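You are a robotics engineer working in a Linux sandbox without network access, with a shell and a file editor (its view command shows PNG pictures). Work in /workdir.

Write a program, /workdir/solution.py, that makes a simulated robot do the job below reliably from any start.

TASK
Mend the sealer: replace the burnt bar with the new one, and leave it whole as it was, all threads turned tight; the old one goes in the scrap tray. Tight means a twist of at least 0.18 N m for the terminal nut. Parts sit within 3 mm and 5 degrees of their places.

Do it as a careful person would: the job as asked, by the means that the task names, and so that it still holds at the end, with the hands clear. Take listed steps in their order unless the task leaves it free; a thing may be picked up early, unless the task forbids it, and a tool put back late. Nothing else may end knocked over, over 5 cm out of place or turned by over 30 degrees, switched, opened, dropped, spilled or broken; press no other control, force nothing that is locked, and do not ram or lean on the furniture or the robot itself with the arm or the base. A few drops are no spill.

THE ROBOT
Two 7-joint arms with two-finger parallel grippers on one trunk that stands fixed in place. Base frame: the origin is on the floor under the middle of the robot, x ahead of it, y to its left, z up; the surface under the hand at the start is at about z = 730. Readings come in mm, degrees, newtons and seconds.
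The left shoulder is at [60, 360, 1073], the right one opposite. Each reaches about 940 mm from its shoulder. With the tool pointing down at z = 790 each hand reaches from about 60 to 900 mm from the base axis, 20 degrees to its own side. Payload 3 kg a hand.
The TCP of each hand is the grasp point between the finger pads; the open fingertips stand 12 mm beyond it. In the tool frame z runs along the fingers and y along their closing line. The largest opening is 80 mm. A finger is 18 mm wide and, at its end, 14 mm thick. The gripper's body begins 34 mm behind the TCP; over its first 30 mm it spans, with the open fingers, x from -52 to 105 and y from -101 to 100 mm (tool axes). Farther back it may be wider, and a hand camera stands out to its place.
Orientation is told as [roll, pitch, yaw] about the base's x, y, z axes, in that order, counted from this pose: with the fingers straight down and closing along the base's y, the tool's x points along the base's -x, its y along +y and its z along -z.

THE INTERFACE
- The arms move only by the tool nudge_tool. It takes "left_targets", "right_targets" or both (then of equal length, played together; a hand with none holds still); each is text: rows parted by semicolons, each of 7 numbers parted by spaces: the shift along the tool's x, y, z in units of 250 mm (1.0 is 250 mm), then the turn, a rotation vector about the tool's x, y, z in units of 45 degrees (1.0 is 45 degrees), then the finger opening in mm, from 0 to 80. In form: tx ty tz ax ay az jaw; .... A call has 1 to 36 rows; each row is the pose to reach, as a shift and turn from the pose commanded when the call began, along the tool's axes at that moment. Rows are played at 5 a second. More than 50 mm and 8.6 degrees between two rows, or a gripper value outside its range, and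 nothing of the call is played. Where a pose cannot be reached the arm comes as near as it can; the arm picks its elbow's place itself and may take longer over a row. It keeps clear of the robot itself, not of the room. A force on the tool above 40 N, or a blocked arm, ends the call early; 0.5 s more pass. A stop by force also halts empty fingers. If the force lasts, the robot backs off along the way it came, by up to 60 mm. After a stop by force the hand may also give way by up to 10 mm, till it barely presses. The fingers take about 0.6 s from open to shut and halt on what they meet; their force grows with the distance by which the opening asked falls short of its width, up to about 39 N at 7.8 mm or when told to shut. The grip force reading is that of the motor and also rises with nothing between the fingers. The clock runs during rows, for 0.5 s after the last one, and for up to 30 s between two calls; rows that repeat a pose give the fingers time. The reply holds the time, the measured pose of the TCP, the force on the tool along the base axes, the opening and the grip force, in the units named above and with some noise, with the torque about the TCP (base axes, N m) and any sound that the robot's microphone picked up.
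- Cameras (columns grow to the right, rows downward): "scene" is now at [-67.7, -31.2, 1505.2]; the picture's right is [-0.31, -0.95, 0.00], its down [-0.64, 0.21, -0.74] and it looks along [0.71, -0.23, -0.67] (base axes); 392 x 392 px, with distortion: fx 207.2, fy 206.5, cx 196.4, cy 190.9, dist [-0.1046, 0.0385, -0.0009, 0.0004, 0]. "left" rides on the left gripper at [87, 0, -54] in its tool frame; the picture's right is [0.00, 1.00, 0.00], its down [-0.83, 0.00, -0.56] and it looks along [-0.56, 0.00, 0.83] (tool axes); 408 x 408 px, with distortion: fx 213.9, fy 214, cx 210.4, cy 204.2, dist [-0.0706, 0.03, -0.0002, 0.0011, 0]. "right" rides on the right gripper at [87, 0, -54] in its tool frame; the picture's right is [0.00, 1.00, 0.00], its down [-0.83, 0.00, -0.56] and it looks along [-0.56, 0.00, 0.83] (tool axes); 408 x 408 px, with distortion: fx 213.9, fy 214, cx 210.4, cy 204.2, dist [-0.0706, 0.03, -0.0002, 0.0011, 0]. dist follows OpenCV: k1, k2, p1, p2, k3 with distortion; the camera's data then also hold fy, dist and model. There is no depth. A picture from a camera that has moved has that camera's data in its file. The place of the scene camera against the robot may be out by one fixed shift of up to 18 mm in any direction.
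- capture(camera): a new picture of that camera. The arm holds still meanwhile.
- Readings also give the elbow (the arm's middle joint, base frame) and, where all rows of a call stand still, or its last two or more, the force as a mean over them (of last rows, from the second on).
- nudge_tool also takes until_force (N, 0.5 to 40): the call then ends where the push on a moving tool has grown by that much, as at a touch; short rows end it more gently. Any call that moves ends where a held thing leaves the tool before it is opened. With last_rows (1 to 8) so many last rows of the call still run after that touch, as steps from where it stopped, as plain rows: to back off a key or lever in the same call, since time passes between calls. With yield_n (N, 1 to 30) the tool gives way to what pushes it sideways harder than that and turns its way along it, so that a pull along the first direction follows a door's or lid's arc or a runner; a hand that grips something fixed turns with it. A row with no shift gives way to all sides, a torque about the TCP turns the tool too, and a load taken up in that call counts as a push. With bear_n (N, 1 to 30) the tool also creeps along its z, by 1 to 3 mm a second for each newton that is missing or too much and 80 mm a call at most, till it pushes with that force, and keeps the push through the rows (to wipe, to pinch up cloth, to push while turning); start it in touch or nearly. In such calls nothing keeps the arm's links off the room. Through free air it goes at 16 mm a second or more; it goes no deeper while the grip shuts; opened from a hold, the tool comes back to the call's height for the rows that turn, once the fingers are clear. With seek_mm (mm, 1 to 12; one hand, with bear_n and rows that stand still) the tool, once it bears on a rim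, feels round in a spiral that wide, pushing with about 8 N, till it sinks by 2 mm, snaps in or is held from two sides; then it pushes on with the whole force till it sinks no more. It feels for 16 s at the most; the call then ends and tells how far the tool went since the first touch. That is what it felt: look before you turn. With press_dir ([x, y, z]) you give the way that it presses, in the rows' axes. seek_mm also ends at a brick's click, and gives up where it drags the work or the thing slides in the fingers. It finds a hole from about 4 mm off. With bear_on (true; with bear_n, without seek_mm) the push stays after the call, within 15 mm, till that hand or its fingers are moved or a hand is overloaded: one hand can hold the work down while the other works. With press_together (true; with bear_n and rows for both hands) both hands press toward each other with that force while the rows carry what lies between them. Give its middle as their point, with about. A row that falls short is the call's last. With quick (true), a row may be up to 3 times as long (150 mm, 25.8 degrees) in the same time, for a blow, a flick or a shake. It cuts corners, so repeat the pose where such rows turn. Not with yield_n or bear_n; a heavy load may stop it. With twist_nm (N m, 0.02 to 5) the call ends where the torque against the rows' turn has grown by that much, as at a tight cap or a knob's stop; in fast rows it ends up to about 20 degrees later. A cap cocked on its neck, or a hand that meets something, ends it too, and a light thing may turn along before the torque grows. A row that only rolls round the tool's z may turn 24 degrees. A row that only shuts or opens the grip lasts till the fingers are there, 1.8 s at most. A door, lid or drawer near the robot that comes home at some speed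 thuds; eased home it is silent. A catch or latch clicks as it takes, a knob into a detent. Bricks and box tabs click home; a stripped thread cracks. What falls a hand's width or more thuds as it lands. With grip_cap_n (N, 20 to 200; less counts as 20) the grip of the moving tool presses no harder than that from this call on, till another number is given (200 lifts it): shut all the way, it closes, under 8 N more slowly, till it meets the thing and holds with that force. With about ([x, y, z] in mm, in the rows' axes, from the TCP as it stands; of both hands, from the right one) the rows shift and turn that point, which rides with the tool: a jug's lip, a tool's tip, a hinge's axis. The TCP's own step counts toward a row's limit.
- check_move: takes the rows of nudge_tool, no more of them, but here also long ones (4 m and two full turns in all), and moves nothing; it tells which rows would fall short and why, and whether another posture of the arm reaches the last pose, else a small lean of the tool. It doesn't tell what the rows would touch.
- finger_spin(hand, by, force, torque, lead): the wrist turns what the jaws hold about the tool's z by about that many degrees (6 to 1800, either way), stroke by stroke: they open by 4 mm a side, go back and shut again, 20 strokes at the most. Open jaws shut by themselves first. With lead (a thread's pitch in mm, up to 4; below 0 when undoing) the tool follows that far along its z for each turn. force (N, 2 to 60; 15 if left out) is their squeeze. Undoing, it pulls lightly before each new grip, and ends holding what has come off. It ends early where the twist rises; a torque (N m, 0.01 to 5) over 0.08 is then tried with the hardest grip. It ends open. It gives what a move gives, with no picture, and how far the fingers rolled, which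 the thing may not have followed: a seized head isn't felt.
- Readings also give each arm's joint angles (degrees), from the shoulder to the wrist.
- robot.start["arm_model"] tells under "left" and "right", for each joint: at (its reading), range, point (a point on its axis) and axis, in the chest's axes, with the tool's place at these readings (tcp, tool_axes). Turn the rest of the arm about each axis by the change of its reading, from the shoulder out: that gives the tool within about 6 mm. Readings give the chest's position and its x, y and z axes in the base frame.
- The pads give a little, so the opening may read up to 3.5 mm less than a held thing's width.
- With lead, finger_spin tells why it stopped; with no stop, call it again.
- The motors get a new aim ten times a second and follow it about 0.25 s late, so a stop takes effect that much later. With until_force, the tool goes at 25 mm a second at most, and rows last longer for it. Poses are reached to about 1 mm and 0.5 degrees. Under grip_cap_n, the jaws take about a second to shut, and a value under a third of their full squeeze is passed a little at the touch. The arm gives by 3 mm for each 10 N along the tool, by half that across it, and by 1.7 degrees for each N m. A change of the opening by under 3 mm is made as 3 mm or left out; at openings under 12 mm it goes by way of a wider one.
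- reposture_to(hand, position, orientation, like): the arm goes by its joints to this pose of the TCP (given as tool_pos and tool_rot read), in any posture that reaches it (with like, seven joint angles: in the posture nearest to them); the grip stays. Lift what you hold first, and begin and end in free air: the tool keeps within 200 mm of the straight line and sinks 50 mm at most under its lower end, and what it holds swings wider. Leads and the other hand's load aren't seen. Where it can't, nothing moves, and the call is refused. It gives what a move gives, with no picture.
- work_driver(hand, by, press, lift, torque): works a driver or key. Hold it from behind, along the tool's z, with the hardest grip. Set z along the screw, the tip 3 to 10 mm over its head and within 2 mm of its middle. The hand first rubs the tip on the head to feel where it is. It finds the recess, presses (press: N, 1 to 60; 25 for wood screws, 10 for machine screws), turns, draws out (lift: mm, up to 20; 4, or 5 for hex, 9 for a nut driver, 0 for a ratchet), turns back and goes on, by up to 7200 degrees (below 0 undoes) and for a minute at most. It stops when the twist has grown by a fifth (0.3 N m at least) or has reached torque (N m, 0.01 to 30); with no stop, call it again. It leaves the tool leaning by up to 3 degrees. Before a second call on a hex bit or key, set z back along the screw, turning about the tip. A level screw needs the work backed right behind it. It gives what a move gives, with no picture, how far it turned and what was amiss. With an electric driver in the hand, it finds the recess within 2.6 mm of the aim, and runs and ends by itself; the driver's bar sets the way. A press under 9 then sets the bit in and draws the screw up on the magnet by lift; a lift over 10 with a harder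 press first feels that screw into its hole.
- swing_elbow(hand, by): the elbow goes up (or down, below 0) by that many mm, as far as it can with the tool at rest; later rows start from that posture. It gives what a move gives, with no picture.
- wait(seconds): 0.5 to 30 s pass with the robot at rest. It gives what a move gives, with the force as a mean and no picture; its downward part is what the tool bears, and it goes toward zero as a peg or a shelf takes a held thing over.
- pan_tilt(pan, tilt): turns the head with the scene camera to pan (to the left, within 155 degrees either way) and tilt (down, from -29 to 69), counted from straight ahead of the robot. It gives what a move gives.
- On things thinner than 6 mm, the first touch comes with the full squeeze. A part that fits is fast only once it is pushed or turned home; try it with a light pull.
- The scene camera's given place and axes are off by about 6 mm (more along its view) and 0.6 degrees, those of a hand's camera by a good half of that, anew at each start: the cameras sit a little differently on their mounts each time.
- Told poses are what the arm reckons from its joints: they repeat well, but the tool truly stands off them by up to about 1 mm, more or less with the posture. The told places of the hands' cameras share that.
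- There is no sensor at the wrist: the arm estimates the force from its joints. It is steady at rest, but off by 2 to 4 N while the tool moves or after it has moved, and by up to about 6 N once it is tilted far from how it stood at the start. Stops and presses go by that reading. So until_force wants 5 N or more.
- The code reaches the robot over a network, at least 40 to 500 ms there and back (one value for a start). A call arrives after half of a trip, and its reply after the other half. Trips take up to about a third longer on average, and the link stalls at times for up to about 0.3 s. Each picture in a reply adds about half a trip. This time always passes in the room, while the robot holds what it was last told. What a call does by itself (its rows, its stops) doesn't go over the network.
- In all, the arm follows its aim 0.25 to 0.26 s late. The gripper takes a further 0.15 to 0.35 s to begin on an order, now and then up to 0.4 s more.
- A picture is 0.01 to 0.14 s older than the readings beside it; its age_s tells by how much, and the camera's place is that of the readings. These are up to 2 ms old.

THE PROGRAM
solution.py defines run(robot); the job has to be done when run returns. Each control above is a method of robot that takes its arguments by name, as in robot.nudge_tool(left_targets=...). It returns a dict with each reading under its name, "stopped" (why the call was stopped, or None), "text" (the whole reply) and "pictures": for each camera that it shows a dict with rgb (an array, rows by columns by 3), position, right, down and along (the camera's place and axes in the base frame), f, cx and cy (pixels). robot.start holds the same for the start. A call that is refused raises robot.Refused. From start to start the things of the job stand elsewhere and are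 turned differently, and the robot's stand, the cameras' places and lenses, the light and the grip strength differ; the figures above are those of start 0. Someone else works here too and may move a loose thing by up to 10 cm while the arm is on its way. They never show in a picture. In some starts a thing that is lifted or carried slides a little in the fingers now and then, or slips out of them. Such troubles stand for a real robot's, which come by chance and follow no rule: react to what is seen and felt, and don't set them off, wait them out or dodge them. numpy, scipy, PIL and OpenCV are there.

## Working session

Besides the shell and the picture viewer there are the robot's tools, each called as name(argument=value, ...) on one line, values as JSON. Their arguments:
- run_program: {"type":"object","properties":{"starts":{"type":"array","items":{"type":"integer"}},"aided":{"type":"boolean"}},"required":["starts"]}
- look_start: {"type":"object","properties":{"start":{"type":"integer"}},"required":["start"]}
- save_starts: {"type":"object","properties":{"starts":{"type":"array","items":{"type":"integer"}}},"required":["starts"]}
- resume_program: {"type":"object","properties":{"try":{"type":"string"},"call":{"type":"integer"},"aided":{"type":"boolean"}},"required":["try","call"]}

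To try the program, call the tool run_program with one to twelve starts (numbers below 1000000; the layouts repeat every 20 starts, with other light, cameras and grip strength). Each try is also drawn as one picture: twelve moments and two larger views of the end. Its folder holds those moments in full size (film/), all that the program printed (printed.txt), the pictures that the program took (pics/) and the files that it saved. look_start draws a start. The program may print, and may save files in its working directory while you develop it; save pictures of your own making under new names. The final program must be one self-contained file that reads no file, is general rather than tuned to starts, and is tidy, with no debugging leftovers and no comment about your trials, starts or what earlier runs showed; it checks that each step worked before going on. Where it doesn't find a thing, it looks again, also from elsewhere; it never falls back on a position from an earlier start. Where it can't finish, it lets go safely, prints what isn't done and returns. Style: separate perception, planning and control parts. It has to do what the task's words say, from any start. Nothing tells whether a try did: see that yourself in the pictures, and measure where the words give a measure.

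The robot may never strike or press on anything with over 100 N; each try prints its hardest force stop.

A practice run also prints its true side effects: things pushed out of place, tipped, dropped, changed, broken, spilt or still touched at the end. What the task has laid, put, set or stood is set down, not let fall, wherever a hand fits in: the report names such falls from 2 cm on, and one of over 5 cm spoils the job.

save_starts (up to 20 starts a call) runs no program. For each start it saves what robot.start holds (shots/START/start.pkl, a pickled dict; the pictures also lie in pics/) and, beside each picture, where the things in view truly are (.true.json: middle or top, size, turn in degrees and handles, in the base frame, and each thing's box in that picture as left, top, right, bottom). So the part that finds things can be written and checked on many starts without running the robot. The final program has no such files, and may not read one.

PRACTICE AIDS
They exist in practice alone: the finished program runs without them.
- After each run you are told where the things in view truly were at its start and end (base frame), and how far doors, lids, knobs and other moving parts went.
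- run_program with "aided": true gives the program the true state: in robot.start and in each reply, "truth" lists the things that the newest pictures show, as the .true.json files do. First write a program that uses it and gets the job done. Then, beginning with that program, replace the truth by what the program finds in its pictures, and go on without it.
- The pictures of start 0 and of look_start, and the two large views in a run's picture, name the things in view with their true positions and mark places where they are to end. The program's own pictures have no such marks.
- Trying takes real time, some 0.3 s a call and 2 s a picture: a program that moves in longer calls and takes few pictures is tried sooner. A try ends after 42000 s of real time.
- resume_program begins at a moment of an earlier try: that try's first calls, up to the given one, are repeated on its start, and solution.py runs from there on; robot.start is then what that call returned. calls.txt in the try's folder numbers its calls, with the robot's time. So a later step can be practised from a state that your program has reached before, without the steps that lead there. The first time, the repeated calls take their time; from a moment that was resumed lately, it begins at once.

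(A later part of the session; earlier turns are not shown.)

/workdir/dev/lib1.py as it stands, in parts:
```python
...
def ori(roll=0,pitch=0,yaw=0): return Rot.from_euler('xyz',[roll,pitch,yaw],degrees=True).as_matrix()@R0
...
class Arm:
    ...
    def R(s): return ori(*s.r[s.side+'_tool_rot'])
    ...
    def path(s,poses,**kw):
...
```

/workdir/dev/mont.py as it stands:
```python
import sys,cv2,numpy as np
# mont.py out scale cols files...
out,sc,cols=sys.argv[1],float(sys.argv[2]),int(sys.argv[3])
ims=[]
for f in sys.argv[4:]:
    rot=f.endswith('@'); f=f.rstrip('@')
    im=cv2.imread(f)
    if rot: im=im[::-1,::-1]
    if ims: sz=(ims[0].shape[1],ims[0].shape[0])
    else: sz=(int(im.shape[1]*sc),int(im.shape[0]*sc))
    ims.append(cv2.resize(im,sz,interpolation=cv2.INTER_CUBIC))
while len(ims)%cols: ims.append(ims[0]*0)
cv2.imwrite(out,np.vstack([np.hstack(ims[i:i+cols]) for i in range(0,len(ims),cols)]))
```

View /workdir/v/a.png

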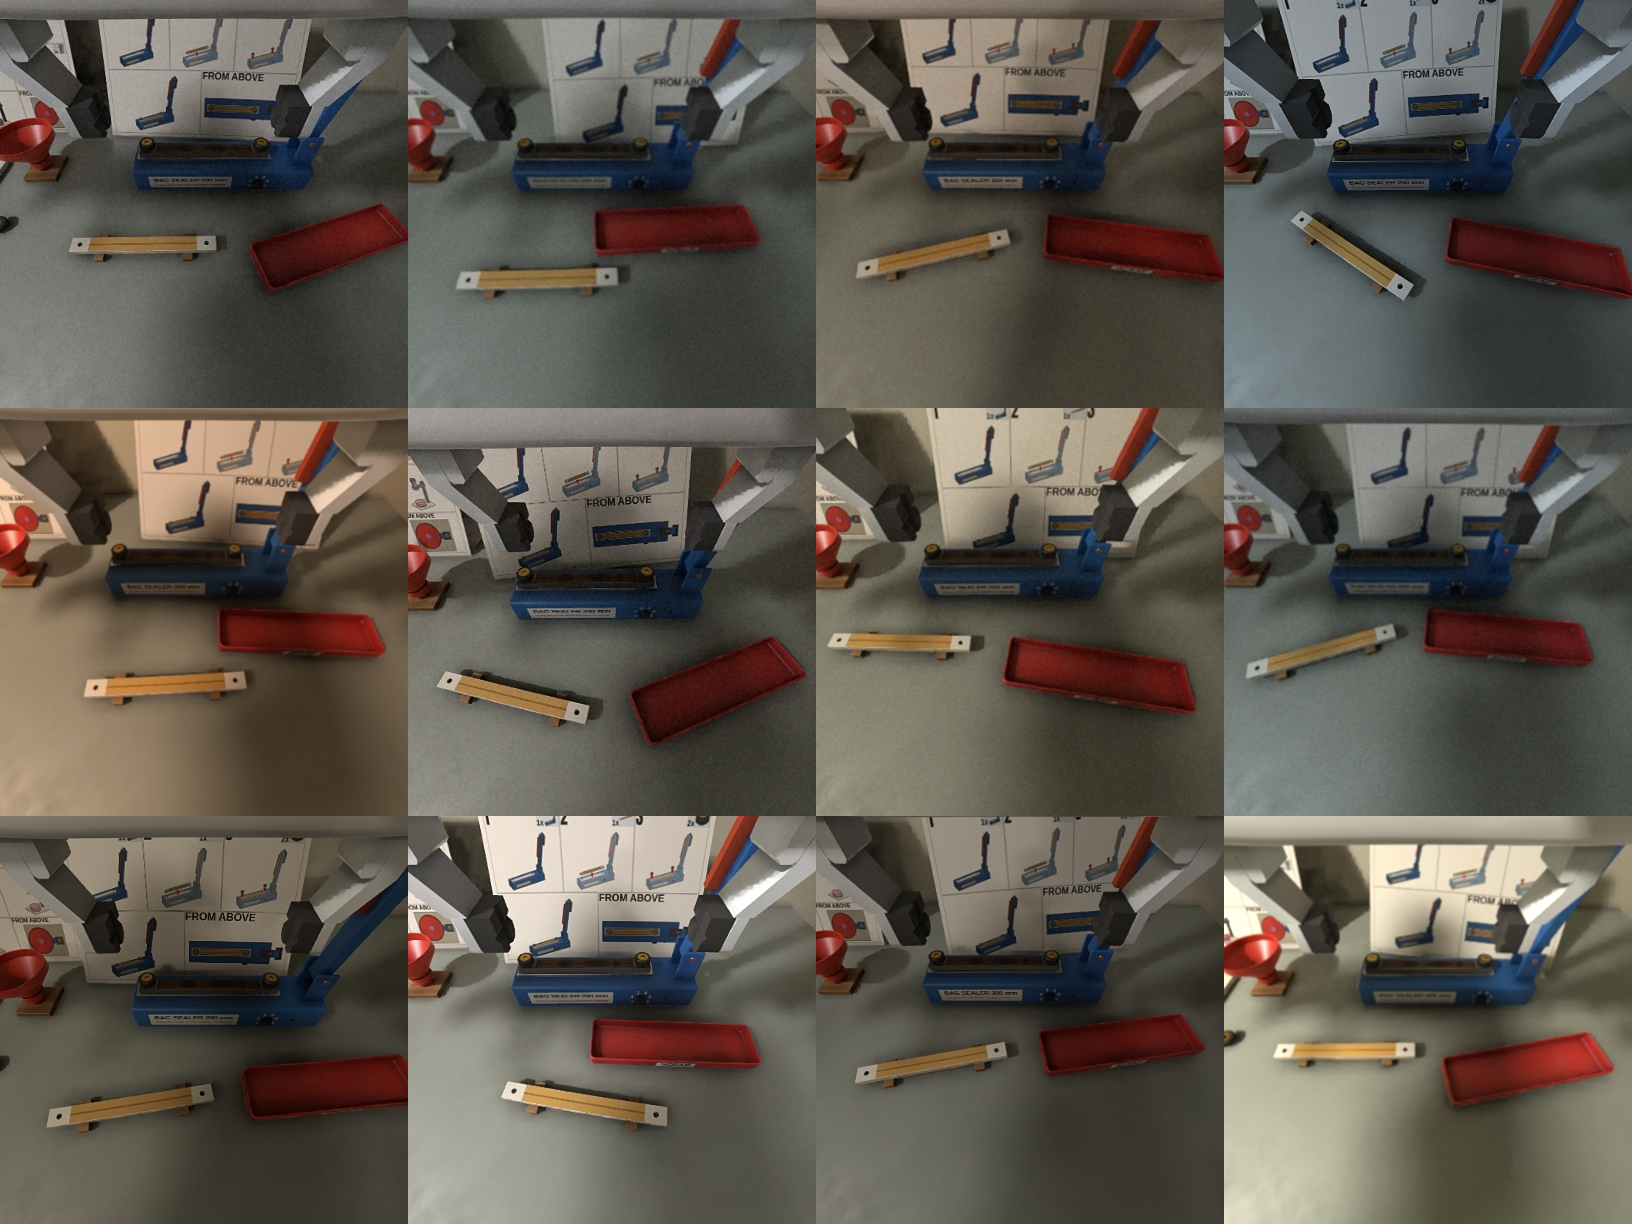

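```bash
cd /workdir; python3 -c "
import pickle,numpy as np,sys
sys.path.insert(0,'dev')
from lib1 import *
np.set_printoptions(precision=2,suppress=True,linewidth=200)
for s in range(20):
    d=pickle.load(open(f'shots/{s}/start.pkl','rb')); c=d['pictures']['right']; R=ori(*d['right_tool_rot'])
    sc=d['pictures']['scene']
    print(s,c['rgb'].shape[:2],c['f'],c['cx'],c['cy'],R.T@(c['position']-d['right_tool_pos']),R.T@c['along'],R.T@c['right'],'|',sc['rgb'].shape[:2],sc['f'],sc['position'])
"; python3 dev/mont.py v/a.png 1.0 4 $(for s in 8 9 11; do for v in v1 v3 v6 c03; do echo runs/012_start$s/$v.png@; done; done)
```

```text
0 (408, 408) 213.9 210.4 204.2 [ 85.9   0.5 -52.9] [-0.56  0.    0.83] [ 0.  1. -0.] | (392, 392) 207.2 [ -67.7  -31.2 1505.2]
1 (408, 408) 213.9 210.4 204.2 [ 85.8    0.25 -52.7 ] [-0.56 -0.    0.83] [-0.  1.  0.] | (392, 392) 222.1 [ -77.5  -17.1 1486.8]
2 (408, 408) 213.9 210.4 204.2 [ 85.7   0.2 -53.1] [-0.56 -0.    0.83] [0. 1. 0.] | (392, 392) 202.0 [ -69.6  -27.6 1500.5]
3 (408, 408) 213.9 210.4 204.2 [ 85.79   0.25 -52.65] [-0.56 -0.    0.83] [-0.  1.  0.] | (392, 392) 207.0 [ -82.8  -24.7 1483. ]
4 (408, 408) 213.9 210.4 204.2 [ 85.8   0.1 -53.1] [-0.56  0.    0.83] [ 0.  1. -0.] | (392, 392) 174.5 [ -64.3  -36.5 1514.9]
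5 (408, 408) 213.9 210.4 204.2 [ 85.8    0.15 -53.  ] [-0.56  0.    0.83] [-0.  1. -0.] | (392, 392) 226.9 [ -71.7  -16.5 1493.7]
6 (408, 408) 213.9 210.4 204.2 [ 85.91   0.25 -52.95] [-0.56 -0.    0.83] [-0.  1.  0.] | (392, 392) 183.4 [ -74.8  -31.3 1494.8]
7 (408, 408) 213.9 210.4 204.2 [ 85.99  -0.14 -53.15] [-0.56  0.    0.83] [-0.  1. -0.] | (392, 392) 180.6 [ -76.9  -34.7 1493.7]
8 (408, 408) 213.9 210.4 204.2 [ 85.9   0.3 -53. ] [-0.56  0.    0.83] [-0.  1. -0.] | (392, 392) 210.8 [ -75.1  -36.1 1496.8]
9 (408, 408) 213.9 210.4 204.2 [ 86.     0.41 -52.8 ] [-0.56 -0.    0.83] [-0.  1. -0.] | (392, 392) 195.1 [ -81.   -19.8 1483.6]
10 (408, 408) 213.9 210.4 204.2 [ 86.     0.55 -53.1 ] [-0.56  0.    0.83] [ 0.  1. -0.] | (392, 392) 170.5 [ -69.   -30.7 1502.8]
11 (408, 408) 213.9 210.4 204.2 [ 85.9   0.2 -53. ] [-0.56 -0.    0.83] [-0.  1.  0.] | (392, 392) 161.6 [ -67.7  -12.7 1498.6]
12 (408, 408) 213.9 210.4 204.2 [ 86.    0.5 -53. ] [-0.56 -0.    0.83] [0. 1. 0.] | (392, 392) 204.9 [ -78.1  -18.2 1486.4]
13 (408, 408) 213.9 210.4 204.2 [ 86.1   -0.05 -52.7 ] [-0.56  0.    0.83] [ 0.  1. -0.] | (392, 392) 164.4 [ -65.7  -27.  1506.5]
14 (408, 408) 213.9 210.4 204.2 [ 85.8   0.3 -52.9] [-0.56 -0.    0.83] [-0.  1.  0.] | (392, 392) 211.2 [ -62.8  -13.1 1506.6]
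15 (408, 408) 213.9 210.4 204.2 [ 85.91   0.1  -53.05] [-0.56 -0.    0.83] [-0.  1.  0.] | (392, 392) 186.1 [ -67.   -26.8 1504.1]
16 (408, 408) 213.9 210.4 204.2 [ 85.8    0.05 -52.7 ] [-0.56 -0.    0.83] [-0.  1.  0.] | (392, 392) 213.2 [ -68.3  -16.  1498.4]
17 (408, 408) 213.9 210.4 204.2 [ 86.1    0.04 -53.  ] [-0.56 -0.    0.83] [0. 1. 0.] | (392, 392) 168.1 [ -75.8  -34.8 1495.2]
18 (408, 408) 213.9 210.4 204.2 [ 85.61   0.46 -52.75] [-0.56  0.    0.83] [ 0.  1. -0.] | (392, 392) 195.2 [ -70.1  -24.6 1498.4]
19 (408, 408) 213.9 210.4 204.2 [ 85.79   0.2  -53.05] [-0.56 -0.    0.83] [0. 1. 0.] | (392, 392) 170.7 [ -72.9  -28.  1496. ]
```

View /workdir/v/a.png

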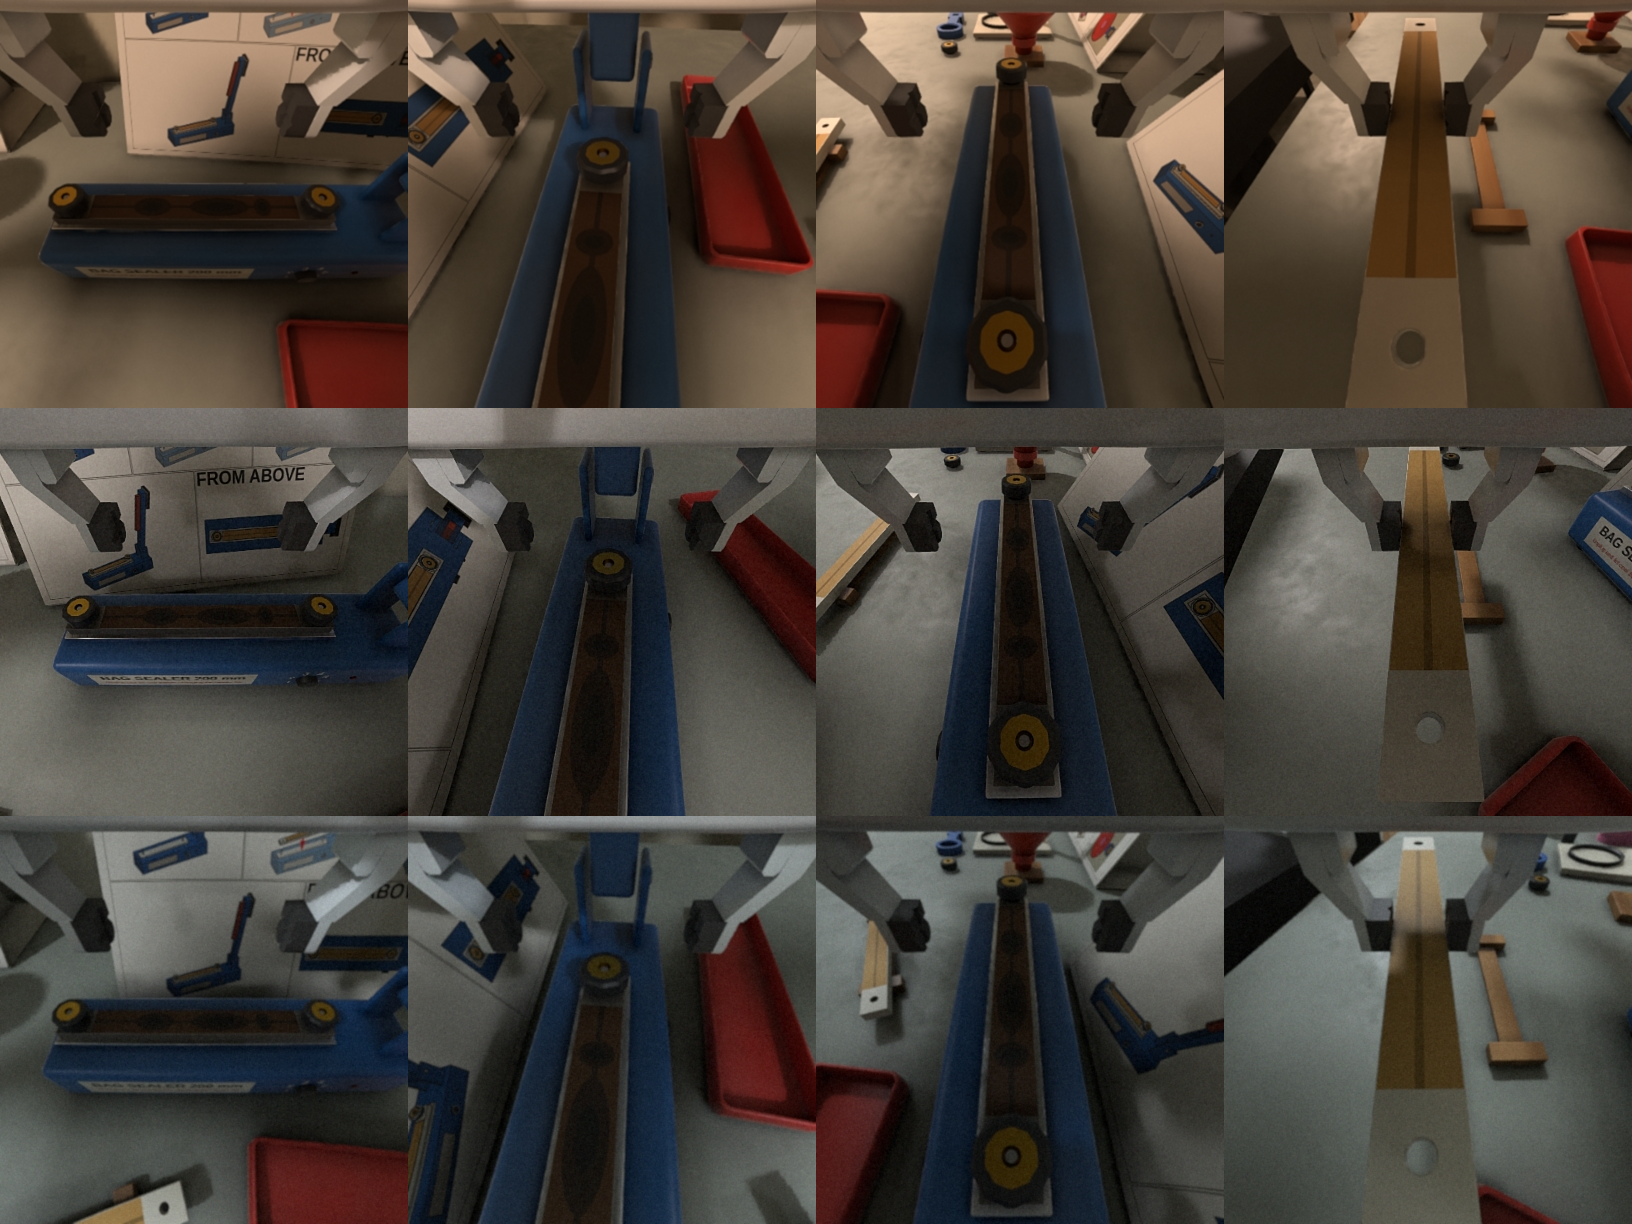

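```bash
cd /workdir && ls && cat dev/lib1.py && ls runs && ls runs/012_start4 && cat dev/mont.py
```

```text
dev
pics
runs
shots
solution.py
start0
v
import numpy as np, cv2, pickle
from scipy.spatial.transform import Rotation as Rot
R0=np.diag([-1.,1.,-1.])
def ori(roll=0,pitch=0,yaw=0): return Rot.from_euler('xyz',[roll,pitch,yaw],degrees=True).as_matrix()@R0
def rv(R): return np.degrees(Rot.from_matrix(R).as_rotvec())
def mat(a): return Rot.from_rotvec(np.radians(a)).as_matrix()
class Arm:
    def __init__(s,robot,side):
        s.robot=robot; s.side=side; s.r=robot.start; s.jaw=80.; s.sync()
    def sync(s): s.cp=s.p; s.cR=s.R
    @property
    def p(s): return np.array(s.r[s.side+'_tool_pos'],float)
    @property
    def R(s): return ori(*s.r[s.side+'_tool_rot'])
    @property
    def F(s): return np.array(s.r[s.side+'_force'],float)
    def g(s,k): return s.r[s.side+'_'+k]
    def show(s,tag=''):
        print(tag,'t',s.r['time_s'],'p',s.g('tool_pos'),'r',s.g('tool_rot'),'F',s.g('force'),'T',s.g('ft_torque'),'w',s.g('width'),s.g('finger_force'),(s.r['stopped'] or '').split('; the comm')[0][-110:])
    def path(s,poses,**kw):
        rows=[(s.cR.T@(np.array(p)-s.cp),rv(s.cR.T@R),j) for p,R,j in poses]
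        txt='; '.join(' '.join('%.5f'%v for v in list(t/250)+list(a/45)+[j]) for t,a,j in rows)
        s.r=s.robot.nudge_tool(**{s.side+'_targets':txt},**kw); s.jaw=rows[-1][2]
        s.cp,s.cR=np.array(poses[-1][0],float),poses[-1][1]
        if s.r['stopped'] or 'bear_n' in kw or 'yield_n' in kw: s.sync()
        elif np.linalg.norm(s.F)<4:
            s.cp=s.cp+0.3*(s.p-s.cp); s.cR=s.cR@mat(0.3*rv(s.cR.T@s.R))
        return s.r
    def move(s,p=None,R=None,jaw=None,step=35.,astep=7.,hold=0,**kw):
        p=s.cp if p is None else np.array(p,float); R=s.cR if R is None else R; jaw=s.jaw if jaw is None else jaw
        t=p-s.cp; a=rv(s.cR.T@R)
        n=int(max(1,np.ceil(np.linalg.norm(t)/step),np.ceil(np.linalg.norm(a)/astep)))
        m=min(n,36-hold)
        P=[(s.cp+t*(i+1)/n,s.cR@mat(a*(i+1)/n),jaw) for i in range(m)]
        s.path(P+[P[-1]]*hold,**kw)
        if m<n and not s.r['stopped']: return s.move(p,R,jaw,step,astep,hold,**kw)
        return s.r
    def shot(s,name,cam=None):
        cam=cam or s.side
        r=s.robot.capture(camera=cam); pic=r['pictures'][cam]
        pickle.dump(dict(pic=pic,p=s.p,R=s.R,truth=r.get('truth')),open(name+'.pkl','wb'))
        cv2.imwrite(name+'.png',pic['rgb'][:,:,::-1])
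        return r
def tr(r,*names):
    for t in r.get('truth',[]) or []:
        if any(n in t['name'] for n in names): print('    T',t['name'],t.get('centre'),t.get('yaw'),t.get('tilt'),t.get('foot_top_z'),t.get('now',''))
def extra(r):
    known=('time_s','left_','right_','chest','head pan','right joints','stopped')
    x=[l for l in r['text'].split('\n') if not l.startswith(known)]
    if x: print('    X',x)
def strokes(A,c,z,lo,hi,total,sign):
    """sign +1 undo. ends gripping at the end of a stroke"""
    a,b=(lo,hi) if sign>0 else (hi,lo); span=hi-lo; n=int(np.ceil(span/23.5)); done=0; P=[]
    N=int(np.ceil(total/span))
    for k in range(N):
        S=[]
        if k: 
            S+=[([*c,z],ori(0,0,b),35)]+[([*c,z],ori(0,0,b+(a-b)*(i+1)/n),35) for i in range(n)]
        S+=[([*c,z],ori(0,0,a),0)]
        S+=[([*c,z+sign*span/360*(i+1)/n],ori(0,0,a+(b-a)*(i+1)/n),0) for i in range(n)]
        z+=sign*span/360
        if len(P)+len(S)>36: A.path(P); A.show('str'); extra(A.r); P=[]
        P+=S
    A.path(P); A.show('str'); extra(A.r)
    return z
002_start0
003_start0
004_start0
005_start0
006_start0
007_start0
008_start0
009_start0
010_start0
011_start0
012_start10
012_start11
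012_start12
012_start13
012_start15
012_start17
012_start4
012_start5
012_start6
012_start7
012_start8
012_start9
b0.pkl
b0.png
b1.pkl
b1.png
c01.pkl
c01.png
c03.pkl
c03.png
c05.pkl
c05.png
c11.pkl
c11.png
c13.pkl
c13.png
c15.pkl
c15.png
calls.txt
film
film.png
pics
printed.txt
scene.pkl
scene.png
solution.py
survey.pkl
survey.png
v1.pkl
v1.png
v2.pkl
v2.png
v3.pkl
v3.png
v4.pkl
v4.png
v5.pkl
v5.png
v6.pkl
v6.png
v7.pkl
v7.png
import sys,cv2,numpy as np
# mont.py out scale cols files...
out,sc,cols=sys.argv[1],float(sys.argv[2]),int(sys.argv[3])
ims=[]
for f in sys.argv[4:]:
    rot=f.endswith('@'); f=f.rstrip('@')
    im=cv2.imread(f)
    if rot: im=im[::-1,::-1]
    if ims: sz=(ims[0].shape[1],ims[0].shape[0])
    else: sz=(int(im.shape[1]*sc),int(im.shape[0]*sc))
    ims.append(cv2.resize(im,sz,interpolation=cv2.INTER_CUBIC))
while len(ims)%cols: ims.append(ims[0]*0)
cv2.imwrite(out,np.vstack([np.hstack(ims[i:i+cols]) for i in range(0,len(ims),cols)]))
```

```bash
cd /workdir && cat solution.py | tail -120 && ls shots/0 shots/0/pics && cat shots/0/pics/000_scene.true.json
```

```text
import numpy as np, cv2, pickle
from scipy.spatial.transform import Rotation as Rot
R0=np.diag([-1.,1.,-1.])
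def ori(roll=0,pitch=0,yaw=0): return Rot.from_euler('xyz',[roll,pitch,yaw],degrees=True).as_matrix()@R0
def rv(R): return np.degrees(Rot.from_matrix(R).as_rotvec())
def mat(a): return Rot.from_rotvec(np.radians(a)).as_matrix()
class Arm:
    def __init__(s,robot,side):
        s.robot=robot; s.side=side; s.r=robot.start; s.jaw=80.; s.sync()
    def sync(s): s.cp=s.p; s.cR=s.R
    @property
    def p(s): return np.array(s.r[s.side+'_tool_pos'],float)
    @property
    def R(s): return ori(*s.r[s.side+'_tool_rot'])
    @property
    def F(s): return np.array(s.r[s.side+'_force'],float)
    def g(s,k): return s.r[s.side+'_'+k]
    def show(s,tag=''):
        print(tag,'t',s.r['time_s'],'p',s.g('tool_pos'),'r',s.g('tool_rot'),'F',s.g('force'),'T',s.g('ft_torque'),'w',s.g('width'),s.g('finger_force'),(s.r['stopped'] or '').split('; the comm')[0][-110:])
    def path(s,poses,**kw):
        rows=[(s.cR.T@(np.array(p)-s.cp),rv(s.cR.T@R),j) for p,R,j in poses]
        txt='; '.join(' '.join('%.5f'%v for v in list(t/250)+list(a/45)+[j]) for t,a,j in rows)
        s.r=s.robot.nudge_tool(**{s.side+'_targets':txt},**kw); s.jaw=rows[-1][2]
        s.cp,s.cR=np.array(poses[-1][0],float),poses[-1][1]
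        if s.r['stopped'] or 'bear_n' in kw or 'yield_n' in kw: s.sync()
        elif np.linalg.norm(s.F)<4:
            s.cp=s.cp+0.3*(s.p-s.cp); s.cR=s.cR@mat(0.3*rv(s.cR.T@s.R))
        return s.r
    def move(s,p=None,R=None,jaw=None,step=35.,astep=7.,hold=0,**kw):
        p=s.cp if p is None else np.array(p,float); R=s.cR if R is None else R; jaw=s.jaw if jaw is None else jaw
        t=p-s.cp; a=rv(s.cR.T@R)
        n=int(max(1,np.ceil(np.linalg.norm(t)/step),np.ceil(np.linalg.norm(a)/astep)))
        m=min(n,36-hold)
        P=[(s.cp+t*(i+1)/n,s.cR@mat(a*(i+1)/n),jaw) for i in range(m)]
        s.path(P+[P[-1]]*hold,**kw)
        if m<n and not s.r['stopped']: return s.move(p,R,jaw,step,astep,hold,**kw)
        return s.r
    def shot(s,name,cam=None):
        cam=cam or s.side
        r=s.robot.capture(camera=cam); pic=r['pictures'][cam]
        pickle.dump(dict(pic=pic,p=s.p,R=s.R,truth=r.get('truth')),open(name+'.pkl','wb'))
        cv2.imwrite(name+'.png',pic['rgb'][:,:,::-1])
        return r
def tr(r,*names):
    for t in r.get('truth',[]) or []:
        if any(n in t['name'] for n in names): print('    T',t['name'],t.get('centre'),t.get('yaw'),t.get('tilt'),t.get('foot_top_z'),t.get('now',''))
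def extra(r):
    known=('time_s','left_','right_','chest','head pan','right joints','stopped')
    x=[l for l in r['text'].split('\n') if not l.startswith(known)]
    if x: print('    X',x)
def strokes(A,c,z,lo,hi,total,sign):
    """sign +1 undo. ends gripping at the end of a stroke"""
    a,b=(lo,hi) if sign>0 else (hi,lo); span=hi-lo; n=int(np.ceil(span/23.5)); done=0; P=[]
    N=int(np.ceil(total/span))
    for k in range(N):
        S=[]
        if k: 
            S+=[([*c,z],ori(0,0,b),35)]+[([*c,z],ori(0,0,b+(a-b)*(i+1)/n),35) for i in range(n)]
        S+=[([*c,z],ori(0,0,a),0)]
        S+=[([*c,z+sign*span/360*(i+1)/n],ori(0,0,a+(b-a)*(i+1)/n),0) for i in range(n)]
        z+=sign*span/360
        if len(P)+len(S)>36: A.path(P); A.show('str'); extra(A.r); P=[]
        P+=S
    A.path(P); A.show('str'); extra(A.r)
    return z
def find(r,name): return [t for t in r['truth'] if t['name']==name]
def run(robot):
    A=Arm(robot,'right'); L=Arm(robot,'left')
    L.move([420,330,1080]); 
    A.move([480,-180,1010]); r=A.shot('survey'); A.shot('scene','scene')
    n=sorted([np.array(t['centre']) for t in find(r,'terminal nut')],key=lambda p:p[1]); m=(n[0]+n[1])/2; m[2]=0; n=[q*[1,1,0] for q in n]
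    A.move(m+[-10,0,900]); A.shot('v1')
    A.move(m+[0,15,860],ori(0,0,-85)); A.shot('v2')
    A.move(n[0]+[0,0,845],ori(0,0,-85)); A.shot('v3')
    A.move(n[1]+[0,0,850],ori(0,0,-60)); A.shot('v4')
    A.move(n[1]+[0,0,850],ori(0,0,0));A.move(n[1]+[0,0,850],ori(0,0,90)); A.shot('v5')
    A.move(m+[0,-15,850],ori(0,0,90)); A.shot('v6')
    A.move(m+[-100,0,900],ori(0,0,90)); r=A.shot('v7')
    def bar(r): 
        b=find(r,'new bar'); return b[0] if b else None
    for k in range(2):
        b=bar(r) or bar(robot.capture(camera='scene')); c=np.array(b['centre']); y=b['yaw']%180; R=ori(0,0,y); c=c+R[:,0]*15
        if c[0]>m[0]-145: print('near'); return
        A.move(c+[0,0,90],R,jaw=45); r=A.shot('b%d'%k); b2=bar(r); print('bar',b['centre'],b['yaw'],b2 and (b2['centre'],b2['yaw']))
        if b2 and b2['centre']!=b['centre']: continue
        A.move(c+[0,0,8.5],step=15,until_force=8); A.move(jaw=0); A.show('grip')
        for i,d in enumerate([[0,0,30],[0,0,90],[60,-60,90],[-60,-60,90],[0,0,90],[0,0,20]]):
            A.move(c+d); r=A.shot('c%d%d'%(k,i)) if i in (1,3,5) else A.r; q=bar(r)
            print('  ',A.g('width'),(q and ((np.array(q['centre'])-A.p).round(),q['yaw'],q['tilt'])) if i in (1,3,5) else '',A.r['stopped'] or ''); extra(A.r)
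        if A.g('width')<15: return
        A.move(c+[0,0,8],step=2,until_force=6); A.move(jaw=45); A.move(c+[0,0,120]); r=robot.capture(camera='right')
shots/0:
pics
start.pkl

shots/0/pics:
000_left.json
000_left.png
000_left.true.json
000_right.json
000_right.png
000_right.true.json
000_scene.json
000_scene.png
000_scene.true.json
{"time_s": 0.0, "things": [{"name": "new bar", "centre": [533.0, -28.0, 747.0], "size": [230.0, 24.0, 10.0], "yaw": -91.0, "tilt": 0, "foot_top_z": [742.0, 752.0], "box": [129, 221, 180, 237]}, {"name": "terminal nut", "centre": [688.0, -45.0, 811.0], "size": [28.0, 27.0, 15.0], "yaw": -90.0, "tilt": 0, "foot_top_z": [804.0, 819.0], "box": [149, 193, 154, 198]}, {"name": "terminal nut", "centre": [688.0, -245.0, 811.0], "size": [28.0, 27.0, 15.0], "yaw": -90.0, "tilt": 0, "foot_top_z": [804.0, 819.0]}, {"name": "burnt bar", "centre": [688.0, -145.0, 799.0], "size": [230.0, 24.0, 10.0], "yaw": -90.0, "tilt": 0, "foot_top_z": [794.0, 804.0], "box": [149, 187, 195, 200]}, {"name": "sealer scrap", "top": [542.0, -356.0, 734.0], "size": [264.0, 69.0], "yaw": -76.0}, {"name": "sealer press arm", "centre": [688.0, -348.0, 987.0], "handles": [[688.0, -379.0, 1067.0]], "moves": "turns", "axis": [1.0, 0.0, 0.0], "pivot": [688.0, -320.0, 834.0], "now": 100.0, "shut_open": [0.0, 100.0], "box": [203, 139, 213, 183]}, {"name": "bar rest", "centre": [533.0, -28.0, 736.0], "size": [156.0, 44.0, 12.0], "yaw": -91.0, "tilt": 0, "foot_top_z": [730.0, 742.0], "box": [139, 222, 173, 239]}, {"name": "scrap tray", "centre": [542.0, -356.0, 741.0], "size": [270.0, 75.0, 22.0], "yaw": -76.0, "tilt": 0, "foot_top_z": [730.0, 752.0], "box": [195, 197, 246, 229]}, {"name": "thumb nut", "centre": [568.0, 220.0, 737.0], "size": [32.0, 30.0, 15.0], "yaw": -90.0, "tilt": 0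, "foot_top_z": [730.0, 745.0], "box": [96, 233, 104, 241]}, {"name": "filling funnel", "centre": [708.0, 190.0, 782.0], "size": [108.0, 108.0, 80.0], "yaw": -90.0, "tilt": 0, "foot_top_z": [742.0, 822.0], "box": [90, 197, 114, 215]}, {"name": "bag sealer", "centre": [685.0, -181.0, 788.0], "size": [332.0, 90.0, 116.0], "yaw": -90.0, "tilt": 0, "foot_top_z": [730.0, 846.0], "box": [146, 177, 212, 212]}, {"name": "funnel rest", "centre": [708.0, 190.0, 745.0], "size": [70.0, 70.0, 30.0], "yaw": -90.0, "tilt": 0, "foot_top_z": [730.0, 760.0], "box": [99, 207, 114, 221]}, {"name": "ring arm", "centre": [553.0, 348.0, 738.0], "size": [56.0, 127.0, 16.0], "yaw": 0.0, "tilt": 0, "foot_top_z": [730.0, 746.0], "box": [54, 237, 86, 255]}]}
```

```bash
cd /workdir && python3 dev/mont.py v/a.png 1.0 4 runs/012_start4/{survey,v1,v2,v3,v4,v5,v6,v7,b0,c01,c03,c05}.png && python3 dev/mont.py v/b.png 1.0 4 runs/012_start{4,5,6,7,8,9,10,11,12,13,15,17}/survey.png
```

```text
(no output)
```

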